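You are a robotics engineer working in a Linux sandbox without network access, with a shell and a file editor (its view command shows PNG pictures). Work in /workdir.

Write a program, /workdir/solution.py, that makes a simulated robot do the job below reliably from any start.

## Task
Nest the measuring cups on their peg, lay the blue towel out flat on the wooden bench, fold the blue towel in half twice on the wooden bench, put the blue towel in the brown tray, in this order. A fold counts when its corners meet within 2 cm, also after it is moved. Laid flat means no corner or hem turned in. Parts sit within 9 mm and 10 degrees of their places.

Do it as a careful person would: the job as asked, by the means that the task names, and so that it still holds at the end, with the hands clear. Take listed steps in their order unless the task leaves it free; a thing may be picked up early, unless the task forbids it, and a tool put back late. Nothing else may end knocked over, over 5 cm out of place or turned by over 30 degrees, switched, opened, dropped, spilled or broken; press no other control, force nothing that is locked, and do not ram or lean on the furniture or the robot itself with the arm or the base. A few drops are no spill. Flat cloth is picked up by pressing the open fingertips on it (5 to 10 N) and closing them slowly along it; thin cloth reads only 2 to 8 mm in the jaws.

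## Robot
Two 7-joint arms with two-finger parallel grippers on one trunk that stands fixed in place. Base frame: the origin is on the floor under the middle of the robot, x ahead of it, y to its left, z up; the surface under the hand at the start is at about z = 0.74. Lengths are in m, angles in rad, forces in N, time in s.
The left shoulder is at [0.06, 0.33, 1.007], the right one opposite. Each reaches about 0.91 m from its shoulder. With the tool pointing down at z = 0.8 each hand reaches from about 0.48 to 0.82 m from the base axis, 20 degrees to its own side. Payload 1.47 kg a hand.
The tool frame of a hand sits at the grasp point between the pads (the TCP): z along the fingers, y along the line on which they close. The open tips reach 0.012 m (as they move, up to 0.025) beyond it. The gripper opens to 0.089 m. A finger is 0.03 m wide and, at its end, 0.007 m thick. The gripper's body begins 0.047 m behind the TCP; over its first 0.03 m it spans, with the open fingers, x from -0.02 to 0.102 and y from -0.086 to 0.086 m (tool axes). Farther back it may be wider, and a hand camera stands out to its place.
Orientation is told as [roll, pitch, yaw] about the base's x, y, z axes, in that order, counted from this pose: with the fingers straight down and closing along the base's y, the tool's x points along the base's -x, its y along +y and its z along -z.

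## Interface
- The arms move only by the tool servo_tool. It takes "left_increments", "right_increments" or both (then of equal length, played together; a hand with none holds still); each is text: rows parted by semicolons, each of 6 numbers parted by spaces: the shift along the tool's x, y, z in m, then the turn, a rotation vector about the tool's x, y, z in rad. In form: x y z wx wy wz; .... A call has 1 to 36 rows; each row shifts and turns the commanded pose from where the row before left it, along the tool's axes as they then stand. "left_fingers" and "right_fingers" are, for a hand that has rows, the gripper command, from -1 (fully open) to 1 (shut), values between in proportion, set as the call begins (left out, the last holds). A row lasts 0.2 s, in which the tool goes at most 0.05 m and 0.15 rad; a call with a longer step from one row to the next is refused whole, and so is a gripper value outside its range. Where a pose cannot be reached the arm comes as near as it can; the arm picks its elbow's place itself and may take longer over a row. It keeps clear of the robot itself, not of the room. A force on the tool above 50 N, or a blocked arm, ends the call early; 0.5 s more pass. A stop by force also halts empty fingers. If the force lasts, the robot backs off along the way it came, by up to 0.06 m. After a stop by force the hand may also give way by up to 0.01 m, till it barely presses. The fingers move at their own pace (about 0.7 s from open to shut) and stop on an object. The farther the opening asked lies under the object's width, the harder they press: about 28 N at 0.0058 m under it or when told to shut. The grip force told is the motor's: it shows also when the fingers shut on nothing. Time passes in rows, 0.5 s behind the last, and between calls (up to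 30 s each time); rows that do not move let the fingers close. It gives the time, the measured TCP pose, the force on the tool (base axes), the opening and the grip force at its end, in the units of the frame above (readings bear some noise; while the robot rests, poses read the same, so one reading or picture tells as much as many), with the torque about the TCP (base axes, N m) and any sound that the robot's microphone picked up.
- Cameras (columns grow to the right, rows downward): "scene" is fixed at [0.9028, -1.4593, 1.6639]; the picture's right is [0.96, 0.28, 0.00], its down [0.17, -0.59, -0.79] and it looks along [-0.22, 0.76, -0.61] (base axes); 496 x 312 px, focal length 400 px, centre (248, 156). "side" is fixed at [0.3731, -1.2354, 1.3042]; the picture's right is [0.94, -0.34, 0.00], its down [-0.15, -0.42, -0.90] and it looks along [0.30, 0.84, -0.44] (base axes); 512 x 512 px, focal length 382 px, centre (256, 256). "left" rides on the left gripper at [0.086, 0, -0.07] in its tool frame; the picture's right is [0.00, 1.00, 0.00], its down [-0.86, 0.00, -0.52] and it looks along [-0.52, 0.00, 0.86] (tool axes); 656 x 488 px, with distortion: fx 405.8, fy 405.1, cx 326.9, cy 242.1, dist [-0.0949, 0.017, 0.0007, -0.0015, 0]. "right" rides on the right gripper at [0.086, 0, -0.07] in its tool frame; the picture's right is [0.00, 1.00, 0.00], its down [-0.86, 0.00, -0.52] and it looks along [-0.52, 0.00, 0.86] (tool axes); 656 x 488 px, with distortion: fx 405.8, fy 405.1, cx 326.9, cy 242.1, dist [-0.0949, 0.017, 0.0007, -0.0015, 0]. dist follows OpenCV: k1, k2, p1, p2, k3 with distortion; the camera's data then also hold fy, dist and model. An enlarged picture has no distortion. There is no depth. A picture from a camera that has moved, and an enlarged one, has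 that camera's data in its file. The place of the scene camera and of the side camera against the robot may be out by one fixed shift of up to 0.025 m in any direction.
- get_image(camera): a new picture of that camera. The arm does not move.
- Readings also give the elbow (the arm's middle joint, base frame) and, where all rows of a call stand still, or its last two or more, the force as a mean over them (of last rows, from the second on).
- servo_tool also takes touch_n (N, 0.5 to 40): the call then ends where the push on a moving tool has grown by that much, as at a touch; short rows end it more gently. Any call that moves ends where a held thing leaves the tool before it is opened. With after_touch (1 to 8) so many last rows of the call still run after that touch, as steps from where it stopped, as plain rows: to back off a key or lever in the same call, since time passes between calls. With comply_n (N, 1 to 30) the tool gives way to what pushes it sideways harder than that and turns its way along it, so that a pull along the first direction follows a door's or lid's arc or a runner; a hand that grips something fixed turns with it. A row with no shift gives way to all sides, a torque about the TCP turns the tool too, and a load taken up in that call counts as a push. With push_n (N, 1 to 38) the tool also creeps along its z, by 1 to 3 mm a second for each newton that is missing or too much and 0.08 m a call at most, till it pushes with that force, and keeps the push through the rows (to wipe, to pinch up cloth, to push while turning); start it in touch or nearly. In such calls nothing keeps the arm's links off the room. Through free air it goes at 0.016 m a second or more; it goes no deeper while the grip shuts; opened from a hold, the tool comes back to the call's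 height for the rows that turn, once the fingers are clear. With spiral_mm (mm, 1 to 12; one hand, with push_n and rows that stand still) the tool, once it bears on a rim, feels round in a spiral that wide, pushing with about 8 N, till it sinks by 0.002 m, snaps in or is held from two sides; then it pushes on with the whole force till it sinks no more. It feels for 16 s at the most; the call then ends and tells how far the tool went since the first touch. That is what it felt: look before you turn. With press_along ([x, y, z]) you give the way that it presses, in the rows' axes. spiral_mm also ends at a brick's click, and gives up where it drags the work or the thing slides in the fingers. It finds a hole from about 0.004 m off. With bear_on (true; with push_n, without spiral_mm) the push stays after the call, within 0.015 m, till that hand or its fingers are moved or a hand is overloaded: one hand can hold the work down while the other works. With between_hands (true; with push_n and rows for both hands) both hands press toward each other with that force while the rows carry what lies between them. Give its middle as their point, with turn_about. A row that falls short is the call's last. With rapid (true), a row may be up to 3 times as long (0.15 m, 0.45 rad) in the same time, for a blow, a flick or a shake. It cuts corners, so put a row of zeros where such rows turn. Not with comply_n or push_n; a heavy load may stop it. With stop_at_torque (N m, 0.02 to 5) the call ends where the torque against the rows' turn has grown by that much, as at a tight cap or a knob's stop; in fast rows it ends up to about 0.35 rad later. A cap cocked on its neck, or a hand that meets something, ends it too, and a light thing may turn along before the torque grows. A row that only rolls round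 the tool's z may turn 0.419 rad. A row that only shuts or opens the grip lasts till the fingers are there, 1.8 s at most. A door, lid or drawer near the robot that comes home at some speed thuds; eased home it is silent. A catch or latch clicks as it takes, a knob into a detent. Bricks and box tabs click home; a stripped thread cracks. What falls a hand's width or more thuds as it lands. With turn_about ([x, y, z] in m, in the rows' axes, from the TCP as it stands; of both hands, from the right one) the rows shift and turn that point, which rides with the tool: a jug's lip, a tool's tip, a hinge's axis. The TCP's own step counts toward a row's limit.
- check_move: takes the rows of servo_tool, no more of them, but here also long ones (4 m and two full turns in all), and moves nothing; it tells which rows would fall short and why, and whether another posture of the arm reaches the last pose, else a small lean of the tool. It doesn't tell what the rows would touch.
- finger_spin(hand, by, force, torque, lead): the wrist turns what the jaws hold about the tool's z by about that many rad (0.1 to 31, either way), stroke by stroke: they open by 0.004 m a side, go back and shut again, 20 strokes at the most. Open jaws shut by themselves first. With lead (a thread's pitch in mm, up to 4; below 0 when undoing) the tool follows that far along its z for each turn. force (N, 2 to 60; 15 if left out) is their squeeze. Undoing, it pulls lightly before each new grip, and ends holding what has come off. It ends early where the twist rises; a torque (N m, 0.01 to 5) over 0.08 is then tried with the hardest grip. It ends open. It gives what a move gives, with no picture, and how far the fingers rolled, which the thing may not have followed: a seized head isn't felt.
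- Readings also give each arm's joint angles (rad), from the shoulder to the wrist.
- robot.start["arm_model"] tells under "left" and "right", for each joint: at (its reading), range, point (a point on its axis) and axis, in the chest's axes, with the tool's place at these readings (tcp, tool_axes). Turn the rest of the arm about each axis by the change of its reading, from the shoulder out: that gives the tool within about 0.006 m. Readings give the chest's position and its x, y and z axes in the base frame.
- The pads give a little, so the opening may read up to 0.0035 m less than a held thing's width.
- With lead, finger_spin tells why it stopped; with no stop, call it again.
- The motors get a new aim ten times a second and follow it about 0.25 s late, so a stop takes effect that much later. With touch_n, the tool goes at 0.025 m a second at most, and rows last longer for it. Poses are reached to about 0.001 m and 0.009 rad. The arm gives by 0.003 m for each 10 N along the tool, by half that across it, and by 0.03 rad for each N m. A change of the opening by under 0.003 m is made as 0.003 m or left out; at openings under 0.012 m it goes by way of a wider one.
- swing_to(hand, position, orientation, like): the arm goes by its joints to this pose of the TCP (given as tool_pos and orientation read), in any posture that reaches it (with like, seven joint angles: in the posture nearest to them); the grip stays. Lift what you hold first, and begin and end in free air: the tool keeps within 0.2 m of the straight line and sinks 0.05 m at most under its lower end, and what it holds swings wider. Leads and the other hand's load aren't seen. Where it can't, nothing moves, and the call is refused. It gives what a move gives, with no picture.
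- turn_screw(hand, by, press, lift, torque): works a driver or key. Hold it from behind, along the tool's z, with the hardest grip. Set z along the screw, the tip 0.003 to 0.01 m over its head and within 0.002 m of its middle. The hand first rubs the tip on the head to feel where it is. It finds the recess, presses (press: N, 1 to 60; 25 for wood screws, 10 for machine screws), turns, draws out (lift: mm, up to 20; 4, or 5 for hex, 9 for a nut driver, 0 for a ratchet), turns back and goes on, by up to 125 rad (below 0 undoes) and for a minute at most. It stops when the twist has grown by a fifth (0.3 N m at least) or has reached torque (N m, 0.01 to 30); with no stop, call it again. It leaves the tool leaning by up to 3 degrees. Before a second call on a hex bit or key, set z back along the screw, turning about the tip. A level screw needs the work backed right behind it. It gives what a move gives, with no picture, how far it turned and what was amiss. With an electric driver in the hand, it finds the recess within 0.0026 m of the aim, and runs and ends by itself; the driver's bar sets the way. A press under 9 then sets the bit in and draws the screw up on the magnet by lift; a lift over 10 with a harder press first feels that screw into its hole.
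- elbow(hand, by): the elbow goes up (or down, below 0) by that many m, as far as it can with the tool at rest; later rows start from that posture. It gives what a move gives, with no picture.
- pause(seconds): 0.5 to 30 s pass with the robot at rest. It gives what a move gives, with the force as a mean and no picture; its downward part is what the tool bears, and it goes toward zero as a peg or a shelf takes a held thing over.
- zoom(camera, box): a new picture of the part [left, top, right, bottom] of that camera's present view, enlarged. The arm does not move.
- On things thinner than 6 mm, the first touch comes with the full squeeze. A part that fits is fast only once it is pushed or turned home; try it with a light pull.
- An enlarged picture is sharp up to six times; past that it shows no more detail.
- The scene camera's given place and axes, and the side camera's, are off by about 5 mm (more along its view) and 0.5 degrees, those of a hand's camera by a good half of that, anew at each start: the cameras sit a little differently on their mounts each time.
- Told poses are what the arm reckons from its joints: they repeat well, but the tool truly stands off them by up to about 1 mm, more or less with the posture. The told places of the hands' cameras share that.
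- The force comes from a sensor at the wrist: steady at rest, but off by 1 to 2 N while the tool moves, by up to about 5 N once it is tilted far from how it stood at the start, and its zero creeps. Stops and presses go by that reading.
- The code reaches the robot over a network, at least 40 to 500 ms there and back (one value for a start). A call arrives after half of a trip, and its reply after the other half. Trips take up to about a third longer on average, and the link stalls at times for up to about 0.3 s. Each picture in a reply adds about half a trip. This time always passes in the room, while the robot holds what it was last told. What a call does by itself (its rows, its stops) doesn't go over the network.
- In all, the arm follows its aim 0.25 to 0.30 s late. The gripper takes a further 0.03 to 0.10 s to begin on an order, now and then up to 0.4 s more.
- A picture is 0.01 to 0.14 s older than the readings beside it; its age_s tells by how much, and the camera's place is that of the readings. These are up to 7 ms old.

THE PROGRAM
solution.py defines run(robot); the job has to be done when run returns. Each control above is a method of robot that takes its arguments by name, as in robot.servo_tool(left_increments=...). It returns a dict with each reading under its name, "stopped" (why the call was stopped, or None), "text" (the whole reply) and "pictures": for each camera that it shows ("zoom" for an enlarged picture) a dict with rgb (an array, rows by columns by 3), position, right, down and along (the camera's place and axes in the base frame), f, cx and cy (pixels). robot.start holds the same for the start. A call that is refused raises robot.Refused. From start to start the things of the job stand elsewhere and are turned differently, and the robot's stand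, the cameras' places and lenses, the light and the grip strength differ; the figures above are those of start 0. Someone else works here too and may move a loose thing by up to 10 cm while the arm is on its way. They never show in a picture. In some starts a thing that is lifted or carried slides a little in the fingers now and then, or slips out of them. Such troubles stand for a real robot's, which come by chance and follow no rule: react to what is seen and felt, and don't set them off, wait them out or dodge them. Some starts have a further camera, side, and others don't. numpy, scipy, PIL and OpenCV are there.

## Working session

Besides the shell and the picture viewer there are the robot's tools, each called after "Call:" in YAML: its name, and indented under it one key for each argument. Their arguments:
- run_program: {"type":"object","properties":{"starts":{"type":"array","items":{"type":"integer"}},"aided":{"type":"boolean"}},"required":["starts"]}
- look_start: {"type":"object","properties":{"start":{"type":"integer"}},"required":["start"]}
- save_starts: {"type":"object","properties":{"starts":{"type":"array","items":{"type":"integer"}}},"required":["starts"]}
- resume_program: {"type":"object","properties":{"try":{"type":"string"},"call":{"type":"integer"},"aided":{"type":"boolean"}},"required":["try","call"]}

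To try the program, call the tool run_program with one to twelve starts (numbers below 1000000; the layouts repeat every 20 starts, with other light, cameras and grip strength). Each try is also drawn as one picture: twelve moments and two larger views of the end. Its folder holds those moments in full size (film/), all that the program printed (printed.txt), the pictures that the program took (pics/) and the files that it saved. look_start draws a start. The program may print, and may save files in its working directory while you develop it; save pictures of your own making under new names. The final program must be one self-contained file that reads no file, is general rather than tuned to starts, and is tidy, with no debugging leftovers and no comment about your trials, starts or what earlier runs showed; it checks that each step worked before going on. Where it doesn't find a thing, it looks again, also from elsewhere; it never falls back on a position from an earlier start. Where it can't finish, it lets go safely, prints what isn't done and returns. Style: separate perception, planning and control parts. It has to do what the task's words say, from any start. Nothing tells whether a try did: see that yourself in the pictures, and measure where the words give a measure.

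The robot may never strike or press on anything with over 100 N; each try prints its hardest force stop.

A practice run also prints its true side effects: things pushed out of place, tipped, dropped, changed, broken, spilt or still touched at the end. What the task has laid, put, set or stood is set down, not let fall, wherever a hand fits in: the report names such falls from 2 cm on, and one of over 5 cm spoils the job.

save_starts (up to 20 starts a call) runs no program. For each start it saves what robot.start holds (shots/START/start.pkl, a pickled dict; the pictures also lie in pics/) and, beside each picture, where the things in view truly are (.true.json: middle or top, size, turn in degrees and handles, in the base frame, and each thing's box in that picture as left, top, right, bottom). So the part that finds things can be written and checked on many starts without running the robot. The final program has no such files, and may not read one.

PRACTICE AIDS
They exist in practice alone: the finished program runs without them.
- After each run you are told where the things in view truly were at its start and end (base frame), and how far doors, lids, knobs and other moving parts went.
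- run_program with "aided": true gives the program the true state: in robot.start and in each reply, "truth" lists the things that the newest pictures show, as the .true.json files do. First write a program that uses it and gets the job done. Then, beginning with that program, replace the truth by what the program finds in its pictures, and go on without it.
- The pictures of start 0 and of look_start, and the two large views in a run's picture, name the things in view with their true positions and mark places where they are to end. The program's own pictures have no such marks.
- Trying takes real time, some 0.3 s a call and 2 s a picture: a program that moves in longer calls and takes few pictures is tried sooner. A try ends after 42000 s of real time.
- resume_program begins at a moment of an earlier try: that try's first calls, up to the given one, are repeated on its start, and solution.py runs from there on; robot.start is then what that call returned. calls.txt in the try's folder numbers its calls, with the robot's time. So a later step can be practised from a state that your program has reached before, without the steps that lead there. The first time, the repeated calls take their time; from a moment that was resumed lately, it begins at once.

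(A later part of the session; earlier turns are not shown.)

```bash
cd /workdir && cat src/90* dev/run_t4.py dev/dbg.py dev/towel_dbg.py; cat src/35*
```

```text
# ----------------------------------------------------------------------------
# The job
# ----------------------------------------------------------------------------
def survey(arms, eyes):
    """Each hand looks over its half of the bench from three sides, which also calibrates its camera."""
    shots = {hand: [eyes.shoot(hand)] for hand in HANDS}
    for around, lean in ((-1.6, 0.0), (0.0, 0.37), (1.6, 0.0)):
        arms.travel({hand: plan_view(arms.model[hand], np.array([0.53, 0.32 * SIDE[hand], BENCH_Z + 0.03]), 0.5,
                                     around * SIDE[hand], lean) for hand in HANDS})
        for hand in HANDS:
            shots[hand].append(eyes.shoot(hand))
    return {hand: eyes.calibrate(hand, shots[hand])[1:] for hand in HANDS}
STYLES = [dict(slant=1, flap=0.025, side_flap=0.025, iron=True), dict(slant=0, flap=0.022, side_flap=0.02, iron=True),
          dict(slant=0, flap=0.045, side_flap=0.02, iron=True), dict(slant=1, flap=0.012, side_flap=0.012, iron=True)]
FOLD2 = [(0.044, 10), (0.084, 10), (0.064, 10)]
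LAST = [None]
def order_pairs(pairs):
    return sorted(pairs, key=lambda p: -p[0].place[0] * LAST[0][0]) if LAST[0] is not None and all(c.gap < 0.018 for p in pairs for c in p) else pairs
def close_shots(hands, tag): pass
def shake(job):
    arms = job.hands.arms
    if STYLE['shake']:
        rows = {h: [np.r_[arms.aim[h].axes.T @ (z * UP), 0, 0, 0] for z in (-0.1, 0.1, -0.1, 0.1, -0.1, 0.1, 0, 0, 0)] for h in HANDS}
        arms._servo(rows, {}, dict(rapid=True)); log('  SHAKEN'); arms.robot.towel()
def is_flat(q): return q.matches(TOWEL_LENGTH, TOWEL_WIDTH, 0.011, 0.02) and q.gaps.max() < 0.012
def corner_errors(r, q):
    t = r.thing('towel')
    if t:
        K = np.array(t['own_corners']); k = np.linalg.norm(K[:, None, :2] - q.corners, axis=2).argmin(1); inward = np.sign(q.middle - q.corners[k])
        log('  CORNERS', np.round(np.c_[(K[:, :2] - q.corners[k]) * inward, K[:, 2] - 0.741] * 1000).astype(int).tolist(), 'near', [int(x) for x in np.flatnonzero(K[:, 0] < q.middle[0])])
def run(robot):
    r, arms, eyes, hands = setup(robot, type(robot).__name__ != 'Fake')
    spreading, folding, t0, n, bed = Spreading(hands), Folding(hands), r.t, start_no(), hands.scene.bed
    STYLE.update(STYLES[n % 4], shake=n % 3 != 0, fold1=(0.046, 8)); log('STYLE', STYLE)
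    opened = 0
    for k in range(99):
        towel = hands.look(bed.middle)
        if not towel.found: return log('LOST')
        q = Quad(towel); big = towel.area > 0.9 * 0.1512; opened += big
        if big: corner_errors(r, q); log('RESULT flat', is_flat(q), 'look', NLOOK[0], 't', r.t - t0)
        if r.t > t0 + 420 or is_flat(q) and opened > 1: break
        if k == 0 and n % 8 >= 4: spreading.trail(towel); hands.let_go()
        else: spreading.step(towel); LAST[0] = getattr(spreading, 'last', None)
    FOLDED[0] = 1; tries = 0
    while r.t < t0 + 600 and towel.found and tries < 8:
        q = Quad(towel); STYLE['fold2'] = FOLD2[(n // 4 + tries) % 3]
        tag, step = (('fold1', folding.first) if towel.area > 0.135 else ('fold2', folding.second) if 0.065 < towel.area < 0.09 else
                     ('tray', folding.put_away) if 0.034 < towel.area < 0.048 and hands.scene.tray.gap(towel.middle) > 0 else (None, None))
        if not tag: break
        tries += tag != 'fold1'
        towel = hands.look(step(q), 0.58 if tag == 'fold1' else 0.45); fold_errors(r, tag)

# ---- development only ----
import time, os, pickle, builtins
np.set_printoptions(precision=3, suppress=True, linewidth=250)
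_log = open('log.txt', 'a')
def log(*a): builtins.print(*a, file=_log, flush=True)
def start_no():
    import re
    m = re.search(r'start(\d+)', os.getcwd()); return int(m.group(1)) if m else 0
class Spy:
    def __init__(s, robot):
        s._r = robot; s.start = robot.start; s.Refused = robot.Refused; s.n = 0; s.truth = robot.start.get('truth'); s.t = 0
    def __getattr__(s, name):
        f = getattr(s._r, name)
        def call(**kw):
            t = time.time(); s.n += 1
            try: r = f(**kw)
            except s.Refused as e:
                log('#%d %s REFUSED %s' % (s.n, name, str(e)[:200])); raise
            if r.get('truth'): s.truth = r['truth']
            if 'time' in r:
                s.t = r['time']
                hs = [h for h in HANDS if h + '_increments' in kw or kw.get('hand') == h] or HANDS
                opts = {k: v for k, v in kw.items() if 'incr' not in k and k not in ('position', 'orientation', 'like', 'hand')}
                rows = [kw[k].count(';') + 1 for k in kw if 'incr' in k]
                log('#%d t=%.1f w=%.0f %s%s %s' % (s.n, r['time'], time.time() - t, name[:5], rows[:1], ' '.join('%s=%s' % (k[:8], round(v, 2) if isinstance(v, float) else v) for k, v in opts.items())),
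                    ' | '.join('%s %s %s F%s op%.4f/%.0f q%s' % (h[0], np.array(r[h + '_tool_pos']), np.round(r[h + '_orientation'], 2), np.array(r[h + '_contact_force']), r[h + '_opening'], r[h + '_gripper_force'], np.round(r[h + '_joint angles'], 1)) for h in hs),
                    (r['stopped'] or '')[:110], r.get('sound', ''))
            else: log('#%d %s %s' % (s.n, name, kw.get('camera', '')))
            return r
        return call
    def thing(s, key):
        for t in s.truth or []:
            if key in t['name']: return t
    def towel(s, cam='scene'):
        s.get_image(camera=cam); t = s.thing('towel')
        if t: log('   TOWEL open', t.get('lies_open'), 'top', t.get('top_z'), t.get('own_corners'), {k: v for k, v in t.items() if k not in ('name', 'centre', 'corners', 'top_z', 'own_corners', 'lies_open', 'box')})
        return t
def report(r, cup):
    t = r.thing(cup.name + ' measuring') if r.truth else None
    out = 'share %.2f at %s tilt %.1f yaw %.1f' % (cup.share, cup.pose.place * 1000, np.degrees(cup.tilt), np.degrees(heading(cup.pose.axes[:, 0])))
    if t:
        mid = cup.pose.apply([(HANDLE_END - CUP_RADIUS[cup.name]) / 2, 0, (-CUP_HEIGHT + PEG_HEIGHT * (cup.name == 'teal')) / 2])
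        out += ' | err %s yaw %.1f truetilt %s' % (np.round((mid - t['centre']) * 1000, 1), np.degrees(wrap(heading(cup.pose.axes[:, 0]) - np.radians(t['yaw'] - 90))), t.get('tilt'))
    return out
import glob, json
def truth_of(job, corner):
    t = job.arms.robot.thing('towel')
    if not t: return ''
    K = np.array(t['own_corners'])
    if isinstance(corner, np.ndarray):
        d = np.linalg.norm(K[:, :2] - corner, axis=1); return '(%.2f %.2f) #%d@%.0f' % (*corner, d.argmin(), d.min() * 1000)
    k = np.linalg.norm(K[:, :2] - corner.place, axis=1).argmin()
    return '%s gap%.0f true#%d err %s z%.3f' % (corner.hem, corner.gap * 1000, k, np.round((corner.place - K[k, :2]) * 1000), K[k, 2])
NLOOK = [0]
def record(job, towel):
    r = job.arms.robot; t = r.thing('towel'); NLOOK[0] += 1
    log('LOOK', NLOOK[0], 'call', r.n, 't=%.0f' % r.t, 'held', list(job.held), 'area %.3f' % (towel.area / .1512 if towel.found else 0), 'open', t and t.get('lies_open'),
        [('%.2f' % c.score, truth_of(job, c)) for c in towel.corners] if towel.found and not FOLDED[0] else '', t and t['own_corners'])
    if towel.found and (towel.area > 0.13 or FOLDED[0]):
        q = Quad(towel); log('  QUAD sides', q.sides, 'gaps', np.round(q.gaps * 1000), 'len', np.round(np.array(q.lengths) * 1000).astype(int), 'wid', np.round(np.array(q.widths) * 1000).astype(int))
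    y = job.scene.lane if not towel.found or abs(towel.middle[1] - job.scene.lane) < 0.15 else towel.middle[1]
    im = draw_map(towel, (0.2, y - 0.3), (0.84, y + 0.3), extra=t['own_corners'] if t else (), corners=not FOLDED[0])
    cv2.imwrite('map_%02d.png' % NLOOK[0], im); MAP0[0] = np.array([0.2, y - 0.3])
FOLDED = [0]
def order_pairs(pairs): return pairs
def shake(job): pass
def tell_plan(job, towel, plan, took):
    if not plan: return log('ACTION none took %.1f' % took)
    pair = plan[0]; d = [p.hold.drawback for p in pair if hasattr(p.hold, 'drawback')]
    kind = 'hem' if all(p.hold.flap for p in pair) else 'edge' if any(p.hold.flap for p in pair) else 'blind'
    log('ACTION', kind, np.round(d, 2), 'best %.2f' % hold_pairs(towel)[0][0].drawback, [truth_of(job.hands, p.hold.spot) for p in pair], 'faces', [int(p.face()) for p in pair], 'took %.1f' % took)
    f = 'map_%02d.png' % NLOOK[0]; im = cv2.imread(f)
    if im is not None:
        for p in pair:
            a, b = ((np.array([p.hold.spot + k * PINCH / 2 * p.hold.way for k in (1, -1)]) - MAP0[0]) / 0.002)[:, ::-1].round().astype(int)
            cv2.line(im, tuple(a), tuple(b), (0, 0, 255) if p.hand == 'left' else (0, 140, 255), 3)
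        cv2.imwrite(f, im)
MAP0 = [0]
def close_shots(hands, tag): pass
def setup(robot, cups=True):
    r = Spy(robot); arms = Arms(r); eyes = Eyes(arms)
    views = survey(arms, eyes)
    job = CupJob(arms, eyes, views['left'])
    tray = find_tray(views['right'])
    edge = find_bench_edge(views['left'] + views['right'])
    if cups:
        arms.travel({'right': rest_pose('right')}); log('CUPS', job.run())
    scene = Scene(edge, tray, job.board, [c for c in job.cups.values() if c and (cups or job.board.gap(c.pose.place) < 0)])
    log('SCENE edge %.3f lane %.3f' % (edge, scene.lane), scene.bed.middle, scene.bed.angle)
    return r, arms, eyes, ClothHands(arms, eyes, scene)

def fold_errors(r, tag):
    t = r.thing('towel'); K = np.array(t['own_corners']) if t else None
    if t: log('ERR', tag, 'pairs', np.round((K[0] - K[1]) * 1000), np.round((K[3] - K[2]) * 1000), 'max4 %.0f' % (1000 * max(np.linalg.norm(a - b) for a in K for b in K)), 'flat4 %.0f' % (1000 * max(np.linalg.norm((a - b)[:2]) for a in K for b in K)), 'top', t['top_z'], np.round((K - K.mean(0) * [1, 1, 0] - [0, 0, 0.741]) * 1000).astype(int).tolist())
def load_pic(f):
    d = json.load(open(f[:-4] + '.json')); d['rgb'] = cv2.imread(f)[:, :, ::-1].copy(); return d
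def resume_setup(robot, run):
    """Rebuilds what the survey of an earlier try found."""
    first = pickle.load(open('/workdir/shots/%d/start.pkl' % start_no(), 'rb'))
    r = Spy(robot); now = dict(robot.start); r.start = first
    arms = Arms(r); eyes = Eyes(arms); views = {}
    for hand in HANDS:
        pics = [load_pic(f) for f in sorted(glob.glob('/workdir/runs/%s_start%d/pics/*_%s.png' % (run, start_no(), hand)))[1:5]]
        tools = [told_pose(p) * eyes.tool_in_camera[hand] for p in pics]
        views[hand] = eyes.calibrate(hand, [(p, t, [t.apply(part) for part in finger_parts(FULL_OPENING)]) for p, t in zip(pics, tools)])[1:]
    job = CupJob(arms, eyes, views['left'])
    scene = Scene(find_bench_edge(views['left'] + views['right']), find_tray(views['right']), job.board, [job.cups['teal']])
    arms.state = now; arms.aim = {hand: arms.pose(hand) for hand in HANDS}
    return r, arms, eyes, ClothHands(arms, eyes, scene)
def run_no():
    import re
    m = re.search(r'(\d+)_', os.path.basename(os.getcwd())); return int(m.group(1)) if m else 0


# ----------------------------------------------------------------------------
# Perception: the bench from above
# ----------------------------------------------------------------------------
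BOARD_SIZE, TRAY_SIZE, TRAY_HEIGHT, TRAY_FLOOR = (0.36, 0.23), (0.29, 0.225), 0.035, 0.006


class Grid:
    """A level map of the bench: rows run along x and columns along y."""

    def __init__(self, step, low=(0.1, -0.8), high=(1.1, 0.75)):
        self.step, self.low = step, np.array(low)
        self.xy = np.dstack(np.meshgrid(*(np.arange(a, b, step) for a, b in zip(low, high)), indexing="ij"))

    def cells(self, xy):
        """Plane points as (column, row)."""
        return ((np.asarray(xy)[..., :2] - self.low) / self.step)[..., ::-1]

    def points(self, cells):
        return np.asarray(cells, float)[..., ::-1] * self.step + self.low

    def likeness(self, views, z, *colours):
        """For each group of colours, the mean likeness of the cells at this height; then how many views show them."""
        points = np.dstack([self.xy, np.full(self.xy.shape[:2], z)])
        sums, count = np.zeros((len(colours),) + points.shape[:2], np.float32), np.zeros(points.shape[:2], np.float32)
        for view in views:
            pixels = view.project(points)
            shown = view.shows(pixels) & ((points - view.pose.place) @ view.pose.axes[:, 2] > 0.05)
            sums += [sample(view.likeness(*names), pixels) * shown for names in colours]
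            count += shown
        return (*(sums / np.maximum(count, 1)), count)


class Rectangle:
    """A rectangle in the plane: its middle, the heading of its first side, and the lengths of both."""

    def __init__(self, middle, angle, size):
        self.middle, self.angle, self.size = np.array(middle[:2], float), float(angle), np.array(size, float)
        self.axes = np.array([direction(angle), normal(direction(angle))])

    def local(self, points):
        return (np.asarray(points)[..., :2] - self.middle) @ self.axes.T

    def at(self, local):
        return self.middle + np.asarray(local) @ self.axes

    def corners(self):
        return self.at(np.array([[1, 1], [-1, 1], [-1, -1], [1, -1]]) * self.size / 2)

    def border(self):
        return np.linspace(self.corners(), np.roll(self.corners(), 1, 0), 12, endpoint=False).reshape(-1, 2)

    def gap(self, points):
        """How far each point lies outside; below zero inside."""
        beyond = np.abs(self.local(points)) - self.size / 2
        return np.linalg.norm(np.maximum(beyond, 0), axis=-1) + np.minimum(beyond.max(-1), 0)


def best_rectangle(grid, worth, size, angles):
    """The rectangle of this size that holds the most worth, and its mean worth."""
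    best, side = (None, -np.inf), int(np.hypot(*worth.shape))
    for angle in angles:
        frame = Rectangle(grid.xy.mean((0, 1)), angle, size)
        to_cells = np.c_[frame.axes.T[::-1], grid.cells(frame.at(np.full(2, -side / 2 * grid.step)))]
        turned = cv2.warpAffine(worth.astype(np.float32), to_cells, (side, side), flags=cv2.INTER_LINEAR | cv2.WARP_INVERSE_MAP)
        _, mean, _, cell = cv2.minMaxLoc(cv2.blur(turned, tuple(int(length / grid.step / 2) * 2 + 1 for length in size)))
        if mean > best[1]:
            best = Rectangle(frame.at((np.array(cell) - side / 2) * grid.step), angle, size), mean
    return best


def find_rectangle(views, colours, z, size):
    """A flat thing of known colours and size on the bench, or None."""
    grid = Grid(0.005)
    own, wood, count = grid.likeness(views, z, colours, ("wood",))
    bare = cv2.morphologyEx((wood > 0.7).astype(np.uint8), cv2.MORPH_OPEN, np.ones((7, 7), np.uint8))
    bench = cv2.fillConvexPoly(bare.copy(), cv2.convexHull(cv2.findNonZero(bare)), 1) if bare.any() else bare
    worth = np.where(bench, own - 0.3 - 0.7 * wood, -0.5) * (count > 0)
    coarse, mean = best_rectangle(grid, worth, size, np.arange(-np.pi / 2, np.pi / 2, 0.1))
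    if mean < 0.08:
        return None
    grid = Grid(0.002, coarse.middle - 0.24, coarse.middle + 0.24)
    own, count = grid.likeness(views, z, colours)
    near = np.abs(coarse.gap(grid.xy)) < 0.03
    return best_rectangle(grid, (own - 0.5) * (count > 0) * near + 0.5 * (coarse.gap(grid.xy) <= -0.03), size,
                          coarse.angle + np.arange(-0.08, 0.09, 0.01))[0]


def find_board(views):
    return find_rectangle(views, ("grey", "white"), BENCH_Z + BOARD_THICK, BOARD_SIZE)


def find_tray(views):
    return find_rectangle(views, ("brown",), BENCH_Z + TRAY_HEIGHT, TRAY_SIZE)


def find_bench_edge(views):
    """How far ahead of the robot the bench begins."""
    grid = Grid(0.003, (0.12, -0.6), (0.42, 0.4))
    wood, count = grid.likeness(views, BENCH_Z, ("wood",))
    share = (wood > 0.6).sum(1) / np.maximum((count > 0).sum(1), 1)
    step = [share[row:row + 6].min() - share[row - 6:row].mean() for row in range(6, len(share) - 6)]
    return float(grid.xy[6 + np.argmax(step), 0, 0])
```

```bash
cd /workdir && cat src/30* src/42*
```

```text
# ----------------------------------------------------------------------------
# Perception: cups. A cup's own frame lies in the middle of its mouth, x along the handle, z up.
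# ----------------------------------------------------------------------------
CUP_RADIUS = {"teal": 0.0519, "yellow": 0.0449, "pink": 0.0381, "orange": 0.0314, "white": 0.0257}
PEG_CUP, *INNER_CUPS = CUP_RADIUS
CUP_HEIGHT = 0.040
HANDLE_END, HANDLE_HALF, HANDLE_TOP, HANDLE_UNDER = 0.1035, 0.0099, -0.0004, -0.004
HOLE_X, HOLE_RADIUS = 0.092, 0.006
PEG_RADIUS, PEG_HEIGHT = 0.004, 0.024
BOARD_THICK = 0.012
SEEN = 0.55  # the share of its outline from which a cup counts as seen
# How far a fit may stray from its first guess: along x, y, z (m) and about them (rad).
FREE = np.array([0.03, 0.03, 0.03, 0.3, 0.3, 0.3])
UPRIGHT = np.array([0.03, 0.03, 0.03, 0.002, 0.002, 0.3])
NEAR = np.array([0.01, 0.01, 0.004, 0.03, 0.05, 0.1])


@lru_cache(maxsize=None)
def cup_parts(name, nested=False):
    """The convex parts of a cup, each as its corner points: body, handle and, on the biggest, the peg.

    Of a nested cup only what shows is given: the body and peg of the biggest, the rim and handle of the others.
    """
    wall = [(0.0005, 0.0), (0.0, -0.0005), (0.001, -0.036), (0.0022, -0.0388), (0.005, -CUP_HEIGHT)]
    if nested and name != PEG_CUP:
        wall = wall[:2] + [(0.0002, -0.008)]
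    body = np.concatenate([circle(CUP_RADIUS[name] - inset, z) for inset, z in wall])
    handle = box((CUP_RADIUS[name] - 0.002, HANDLE_END), (-HANDLE_HALF, HANDLE_HALF), (HANDLE_TOP, HANDLE_UNDER))
    if name != PEG_CUP:
        return [body, handle]
    peg = [(PEG_RADIUS, 0.008 * nested), (PEG_RADIUS, PEG_HEIGHT - 0.0043), (0.0012, PEG_HEIGHT)]
    return [body] + [handle] * (not nested) + [np.concatenate([circle(radius, z, HOLE_X, 12) for radius, z in peg])]


def hull_of(camera, pose, part):
    """The corners of a convex part that make its outline in a camera, in order, and where the camera sees them."""
    flat = camera.flatten(pose.apply(part)) * camera.focal[0]
    order = cv2.convexHull(flat.astype(np.float32), returnPoints=False)[:, 0]
    return part[np.r_[order, order[0]]], flat[np.r_[order, order[0]]]


def depth_within(flat, ring):
    """How many pixels deep each point lies in a convex ring."""
    sides = np.diff(ring, axis=0)
    outward = np.c_[sides[:, 1], -sides[:, 0]] / np.maximum(np.linalg.norm(sides, axis=1, keepdims=True), 1e-9)
    return ((ring[:-1] * outward).sum(1) - flat @ outward.T).min(1)


def outline(camera, pose, parts, holes=(), spacing=4.0):
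    """Points and tangents, in the thing's frame, along its outline as a camera sees it.

    The holes are the two mouths of one bore; what shows through both is not part of the thing.
    """
    hulls = [hull_of(camera, pose, part) for part in list(parts) + list(holes)]
    all_points, all_tangents = [], []
    for index, (corners, ring) in enumerate(hulls):
        way = np.r_[0, np.cumsum(np.linalg.norm(np.diff(ring, axis=0), axis=1))]
        stops = np.linspace(0, way[-1], int(np.clip(way[-1] / spacing, 12, 160)), endpoint=False)
        side = np.searchsorted(way, stops, side="right") - 1
        tangents = corners[side + 1] - corners[side]
        points = corners[side] + tangents * ((stops - way[side]) / (way[side + 1] - way[side]))[:, None]
        flat = camera.flatten(pose.apply(points)) * camera.focal[0]
        is_hole = index >= len(parts)
        keep = np.ones(len(points), bool)
        for other, (_, other_ring) in enumerate(hulls):
            if other >= len(parts) and is_hole and other != index:
                keep &= depth_within(flat, other_ring) > 0
            elif other < len(parts) and other != index and not (is_hole and other == 1):
                keep &= depth_within(flat, other_ring) < -2
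        tangents /= np.linalg.norm(tangents, axis=1, keepdims=True)
        all_points.append(points[keep])
        all_tangents.append(-tangents[keep] if is_hole else tangents[keep])
    return np.concatenate(all_points), np.concatenate(all_tangents)


def colour_edges(view, name, pixels, normals, reach):
    """Along each normal: the offset at which a colour ends, and from 0 to 1 how clearly it does."""
    values, offsets = profiles(view.likeness(name), pixels, normals, reach + 3, 1.0)
    sums = np.cumsum(values, axis=1)
    fall = (2 * sums[:, 3:-3] - sums[:, :-6] - sums[:, 6:]) / 3
    offsets = offsets[3:-3] + 0.5
    offset, clarity = peaks(fall * (1 - 0.3 * (offsets / reach) ** 2), offsets)
    return offset, np.clip(clarity, 0, 1)


def sharp_edges(view, pixels, normals, reach):
    """Along each normal: the offset at which the picture changes fastest, and from 0 to 1 how clear that is."""
    values, offsets = profiles(view.rgb, pixels, normals, reach + 0.5, 0.5)
    change = np.linalg.norm(np.gradient(values, axis=1), axis=2)
    offset, steepest = peaks(change, offsets)
    return offset, np.clip(steepest / 4, 0, 1) * (np.abs(offset) < reach)


class Cup:
    """A cup found in pictures: its pose, and the share of its outline that the pictures bear out."""

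    def __init__(self, name, pose, share=0.0):
        self.name, self.pose, self.share = name, pose, share

    @property
    def tilt(self):
        return float(np.arccos(np.clip(self.pose.axes[2, 2], -1, 1)))

    def parts(self):
        return [self.pose.apply(part) for part in cup_parts(self.name)]


def sight_cup(view, name, pose, reach, sharp, nested=False):
    with_hole = sharp and name != PEG_CUP and not nested
    holes = [circle(HOLE_RADIUS, z, HOLE_X, 24) for z in (HANDLE_TOP, HANDLE_UNDER)] * with_hole
    points, tangents = outline(view, pose, cup_parts(name, nested), holes)
    pixels = view.project(pose.apply(points))
    shown = view.shows(pixels)
    points, tangents, pixels = points[shown], tangents[shown], pixels[shown]
    if not len(points):
        return Sighting(view, points, pixels, pixels, np.zeros(0))
    normals = normals_of(view, pose.apply(points), tangents @ pose.axes.T)
    offset, weights = colour_edges(view, name, pixels, normals, max(reach, 3))
    if sharp:
        offset, clarity = sharp_edges(view, pixels, normals, reach)
        weights = clarity * np.clip(0.2 * (not nested) + 2 * weights, 0, 1)
    return Sighting(view, points, pixels + offset[:, None] * normals, normals, weights)


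def borne_out(name, pose, views, nested=False):
    """The share of a cup's outline at this pose that the views show where it should be."""
    sightings = [sight_cup(view, name, pose, 5, False, nested) for view in views]
    agree = np.concatenate([(sighting.weights > 0.3) & (np.abs(sighting.misses(pose)) < 2.5) for sighting in sightings])
    return agree.sum() / max(len(agree), 40)


def fit_cup(name, pose, views, reaches=(12, 8, 5, 3), slack=FREE, sharp=True, nested=False):
    """Fits a cup's pose to its outline in the views, first by its colour and then by the sharp edges."""
    anchor = pose
    for reach, by_sharp in [(reach, False) for reach in reaches] + [(2, True), (1.5, True)] * sharp:
        sightings = [sight_cup(view, name, pose, reach, by_sharp, nested) for view in views]
        pose = adjust(pose, sightings, 0.4 if by_sharp else reach / 3, anchor, slack)
    return Cup(name, pose, borne_out(name, pose, views, nested))


def levelled(pose):
    return Pose(pose.place, turn([0, 0, heading(pose.axes[:, 0])]))


def fit_peg_cup(pose, view, inner):
    """Fits the biggest cup, which stands level with the inner cups in it, near where it was seen before."""
    view.hide([cup.pose.apply(cup_parts(cup.name, True)[0]) for cup in inner])
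    return fit_cup(PEG_CUP, levelled(pose), [view], slack=UPRIGHT, nested=bool(inner))


def peg_shows(view, peg_cup):
    """Whether the peg's tip is in plain sight, with no handle lying on it."""
    tip = peg_cup.pose.apply(circle(0.0015, PEG_HEIGHT - 0.003, HOLE_X, 8))
    return sample(view.likeness(PEG_CUP), view.project(tip)[None]).mean() > 0.5


def refine_mount(mount, views, cups):
    """Corrects a camera's mount until the cups agree in all its views."""
    poses = [cup.pose for cup in cups]
    holds = [(levelled(cup.pose), UPRIGHT) if cup.tilt < 0.16 else (cup.pose, FREE) for cup in cups]
    for reach, sharp in ((8, False), (4, False), (2, True), (1.5, True), (1.5, True)):
        poses = mount.refine([(pose, *hold, [sight_cup(view, cup.name, pose, reach, sharp) for view in views])
                              for cup, pose, hold in zip(cups, poses, holds)], 0.5 if sharp else reach / 3)
        for view in views:
            view.pose = view.told * mount.pose


def cup_spots(view, name):
    """Where on the bench a patch of a cup's colour is about as wide as its body."""
    mask = cv2.morphologyEx(((view.likeness(name) > 0.5) & (view.free > 0)).astype(np.uint8), cv2.MORPH_CLOSE,
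                            np.ones((5, 5), np.uint8))
    depth = cv2.distanceTransform(cv2.copyMakeBorder(mask, 1, 1, 1, 1, cv2.BORDER_CONSTANT), cv2.DIST_L2, 5)[1:-1, 1:-1]
    count, labels, stats, _ = cv2.connectedComponentsWithStats((depth > 4).astype(np.uint8))
    spots = []
    for label in 1 + np.argsort(-stats[1:, cv2.CC_STAT_AREA])[:12]:
        patch = depth * (labels == label)
        spot = view.on_plane(np.argwhere(patch > 0.85 * patch.max()).mean(0)[::-1], BENCH_Z + 0.03)
        width = patch.max() * ((spot - view.pose.place) @ view.pose.axes[:, 2]) / view.focal[0]
        if 0.45 < width / CUP_RADIUS[name] < 1.4 and 0.15 < spot[0] < 1.0 and abs(spot[1]) < 0.8:
            spots.append(spot)
    return spots


def cup_guesses(name, spot, views):
    """The likeliest poses of a cup about a spot, for each way in which it can rest, the best first."""
    lying = np.arcsin((CUP_RADIUS[name] - HANDLE_HALF) / HANDLE_END)
    rests = [np.eye(3), turn([0, 0.3, 0]), turn([np.pi, 0, 0]),
             turn([0, lying, 0]) @ turn([np.pi / 2, 0, 0]), turn([0, lying, 0]) @ turn([-np.pi / 2, 0, 0])]
    handle = np.linspace((CUP_RADIUS[name] + 0.012, 0, 0), (HANDLE_END - 0.003, 0, 0), 12)
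    guesses = []
    for index, rest in enumerate(rests):
        poses = [Pose(spot, turn([0, 0, yaw]) @ rest) * Pose([0, 0, CUP_HEIGHT / 2]) for yaw in np.arange(0, 6.28, 0.07)]
        lines = np.array([pose.apply(handle) for pose in poses])
        beside = np.array([np.cross(pose.axes[:, 0], UP) for pose in poses])[:, None] * 0.022
        scores = np.zeros(len(poses))
        for view in views:
            for shift, weight in ((0, 1.0), (beside, -0.5), (-beside, -0.5)):
                pixels = view.project(lines + shift)
                scores += weight * (sample(view.likeness(name), pixels) * view.shows(pixels)).mean(1)
        scores = np.convolve(np.r_[scores[-1], scores, scores[0]], [0.3, 0.4, 0.3], "valid")
        guesses.append((scores.max() * (1.0 if index < 2 else 0.8), poses[int(scores.argmax())]))
    return sorted(guesses, key=lambda guess: -guess[0])


def find_cup(name, views):
    """The cup of this colour as the views show it, or None."""
    spots = []
    for spot in (spot for view in views for spot in cup_spots(view, name)):
        near = [group for group in spots if np.linalg.norm(group[0] - spot) < 0.03]
        near[0].append(spot) if near else spots.append([spot])
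    guesses = [guess for group in spots for guess in cup_guesses(name, np.mean(group, 0), views)]
    best, best_worth = None, 0.55
    for _, pose in sorted(guesses, key=lambda guess: -guess[0])[:8]:
        cup = fit_cup(name, pose, views, sharp=False)
        lowest = min(part[:, 2].min() for part in cup.parts())
        worth = cup.share - 0.1 * (cup.tilt > 2.0)
        if -0.016 < lowest - BENCH_Z < 0.05 and worth > best_worth:
            best, best_worth = cup, worth
        if best_worth > 0.9:
            break
    return best


# ----------------------------------------------------------------------------
# Planning: cups
# ----------------------------------------------------------------------------
NEST_STEP = 0.005
CARRY_Z = BENCH_Z + BOARD_THICK + CUP_HEIGHT + PEG_HEIGHT + 0.01
SLACK_OPENING = 0.022
APPROACH = Pose([0, 0, -0.05])
LYING = 0.9  # the tilt from which a cup has to be stood up first


def box_gap(points, low, high):
    beyond = np.maximum(np.subtract(low, points), np.subtract(points, high))
    return np.linalg.norm(np.maximum(beyond, 0), axis=-1) + np.minimum(beyond.max(-1), 0)


def cup_gap(cup, points, handle=True):
    """How far each point lies from a cup, its body taken as solid."""
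    local = cup.pose.inverse().apply(points)
    radial = np.c_[np.hypot(local[:, 0], local[:, 1]), local[:, 2]]
    gaps = box_gap(radial, (-1, -CUP_HEIGHT), (CUP_RADIUS[cup.name], 0))
    for part in cup_parts(cup.name)[1:] if handle else []:
        gaps = np.minimum(gaps, box_gap(local, part.min(0), part.max(0)))
    return gaps


def room_at(points, cups, board):
    """The least gap between these points and the bench, the board and the cups."""
    gaps = [points[:, 2] - BENCH_Z] + [cup_gap(cup, points) for cup in cups]
    if board is not None:
        gaps.append(np.maximum(board.gap(points), points[:, 2] - BENCH_Z - BOARD_THICK))
    return min(gap.min() for gap in gaps)


def filled(parts):
    """Points all over and through these convex bodies."""
    shares = np.linspace(0, 1, 6)[:, None, None, None]
    return np.unique(np.concatenate([(shares * part[:, None] + (1 - shares) * part[None]).reshape(-1, 3)
                                     for part in parts]).round(4), axis=0)


@lru_cache(maxsize=None)
def hand_points(opening):
    return filled(hand_parts(opening))


class Hold:
    """A way to hold a cup: the tool's pose in the cup's frame, and the width between the pads."""

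    def __init__(self, tool, width):
        self.tool, self.width = tool, width
        self.opening = min(width + SLACK_OPENING, FULL_OPENING)


def handle_holds(name):
    """Holds on the edges of a cup's handle, each with its drawback."""
    for along in np.linspace(CUP_RADIUS[name] + 0.021, 0.082, 4):
        for yaw in (0.0, np.pi):
            for pitch in (0.0, 0.2, -0.2, 0.4, -0.4):
                for depth in (0.009, 0.0065):
                    axes = tool_axes(yaw, (pitch, 0.0))
                    tips = np.array([along, 0.0, 0.008 * abs(pitch) - depth])
                    yield (Hold(Pose(tips - tip_reach(0.02) * axes[:, 2], axes), 2 * HANDLE_HALF),
                           1.5 * abs(pitch) + 200 * (0.009 - depth) + 4 * abs(along - 0.068) + 0.15 * (yaw > 0))


def rim_holds(name):
    """Holds on a cup's wall, with one finger inside, each with its drawback."""
    radius = CUP_RADIUS[name]
    width = 0.002 + 0.012 ** 2 / (2 * radius)
    for around in np.radians(np.arange(60, 301, 20)):
        for half in (0.0, np.pi):
            axes = tool_axes(around + np.pi / 2 + half)
            tips = at_height((radius - width / 2) * direction(around), -0.016)
            yield Hold(Pose(tips - tip_reach(width) * axes[:, 2], axes), width), 0.0


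def body_holds(name):
    """Holds across a cup's body that slant in past its mouth, each with its drawback."""
    width = 2 * CUP_RADIUS[name]
    for around in np.radians(np.arange(0, 360, 10)):
        for slant in (0.6, 0.8, 1.0, -0.6, -0.8, -1.0):
            for depth, past in ((0.016, 0.010), (0.022, 0.010), (0.022, 0.005), (0.027, 0.005)):
                axes = turn([0, 0, around]) @ tool_axes(0.0, (slant, 0.0))
                tips = np.array([0.0, 0.0, -depth]) + past * axes[:, 2]
                yield Hold(Pose(tips - tip_reach(width) * axes[:, 2], axes), width), abs(abs(slant) - 0.75) + 60 * (0.01 - past)


def plan_hold(model, cup, holds, others, board, goal=None):
    """The best of the holds that has room and is in reach, also with the cup at its goal; or None."""
    rated = []
    for hold, drawback in holds:
        points = (cup.pose * hold.tool).apply(hand_points(hold.opening))
        room = room_at(points, others, board)
        if hold.width > HANDLE_HALF:
            room = min(room, cup_gap(cup, points, hold.width > 0.03).min() + 0.002)
        if room > 0.0005:
            rated.append((drawback + 150 * max(0.006 - room, 0), hold))
    best, least = None, np.inf
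    for drawback, hold in sorted(rated, key=lambda entry: entry[0]):
        if drawback >= least:
            break
        tools = [pose * hold.tool for pose in (cup.pose, goal or cup.pose)]
        strain = max(model.strain(tool) for tool in tools + [tools[0] * APPROACH, tools[0].moved(0.09 * UP)])
        cost = drawback + 0.2 * strain + 5 * max(strain - 1.03, 0)
        if cost < least:
            best, least = hold, cost
    return best


def plan_lift(cup, hold, others, board):
    """The tool's way up to carrying height; where there is room it leads in over the board at once."""
    points = np.concatenate(cup.parts() + [(cup.pose * hold.tool).apply(hand_points(hold.opening))])
    rise, first = (CARRY_Z - points[:, 2].min()) * UP, 0.016 * UP
    inward = at_height(board.middle - cup.pose.place[:2], 0.0) if board else np.zeros(3)
    ways = [(first + share * inward, rise + share * inward) for share in (0.4, 0.3, 0.2, 0.1)]
    for low, high in ways:
        if all(room_at(points + first + share * (low - first), others, None) > 0.008 for share in (0.3, 0.6, 1.0)):
            return [(cup.pose * hold.tool).moved(by) for by in (first, low, high)]
    return [(cup.pose * hold.tool).moved(rise)]


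def plan_set_down(model, name, hold, others, board):
    """A pose in which a held cup can be stood on a free part of the board, or None."""
    points = np.concatenate(cup_parts(name) + [hold.tool.apply(hand_points(hold.opening))])
    spans = board.size / 2 - CUP_RADIUS[name] - 0.01
    spots = board.at(box(np.linspace(-spans[0], spans[0], 7), np.linspace(-spans[1], spans[1], 4), (0,))[:, :2])
    best, least = None, 1.2
    for spot in spots:
        outward = model.azimuth(spot) - heading(hold.tool.axes[:, 2])
        for yaw in outward + np.arange(0, 6, np.pi / 3):
            pose = Pose(at_height(spot, BENCH_Z + BOARD_THICK + CUP_HEIGHT), turn([0, 0, yaw]))
            cramped = 20 * max(0.04 - min([1.0] + [cup_gap(cup, pose.apply(points)).min() for cup in others]), 0)
            if cramped < min(0.7, least) and (cost := cramped + model.strain(pose * hold.tool)) < least:
                best, least = pose, cost
    return best


def seat_of(name, peg_cup, under):
    """Where a cup belongs: its hole round the peg and its body in the cup under it, given in the biggest's frame."""
    peg = np.array([HOLE_X, 0.0, 0.0])
    twist = Pose(peg, turn([0, 0, 0.4 * heading(peg - under.place)])) * Pose(-peg)
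    return peg_cup.pose * Pose(UP * NEST_STEP * (INNER_CUPS.index(name) + 1)) * twist


def is_seated(cup, peg_cup):
    """Whether a cup lies level in the nest, as deep as it belongs and with the peg through its hole."""
    local = peg_cup.pose.inverse() * cup.pose
    hole, depth = local.apply([HOLE_X, 0, 0]), NEST_STEP * (INNER_CUPS.index(cup.name) + 1)
    return (cup.share > SEEN and np.hypot(hole[0] - HOLE_X, hole[1]) < 0.0045 and np.hypot(*local.place[:2]) < 0.008
            and abs(local.place[2] - depth) < 0.005 and abs(hole[2] - depth) < 0.005)


def plan_aim(model, view, over, peg_cup):
    """A pose near the one over the nest from which the camera sees the nest past the cup in the hand.

    The view is any in which that cup is hidden.
    """
    body, peg = (peg_cup.pose.apply(part) for part in cup_parts(PEG_CUP, True))
    rated = []
    for offset in box(np.arange(-0.12, 0.13, 0.03), np.arange(-0.12, 0.13, 0.03), (0.04, 0.07)):
        pose = over.moved(offset)
        seen = [view.shows(view.project((view.tool * pose.inverse()).apply(part))).mean() for part in (body, peg)]
        rated.append((seen[0] + seen[1] ** 4 - 1.5 * np.linalg.norm(offset), pose))
    limit = max(1.0, model.strain(over))
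    return next((pose for _, pose in sorted(rated, key=lambda entry: -entry[0]) if model.strain(pose) <= limit), over)


def release_height(hold):
    """How far over its seat a cup is let go, so that the fingertips stay above the handle under it."""
    lowest = min(hold.tool.apply(part)[:, 2].min() for part in finger_parts(hold.width))
    return max(-lowest - NEST_STEP, 0.0) + 0.0005
```

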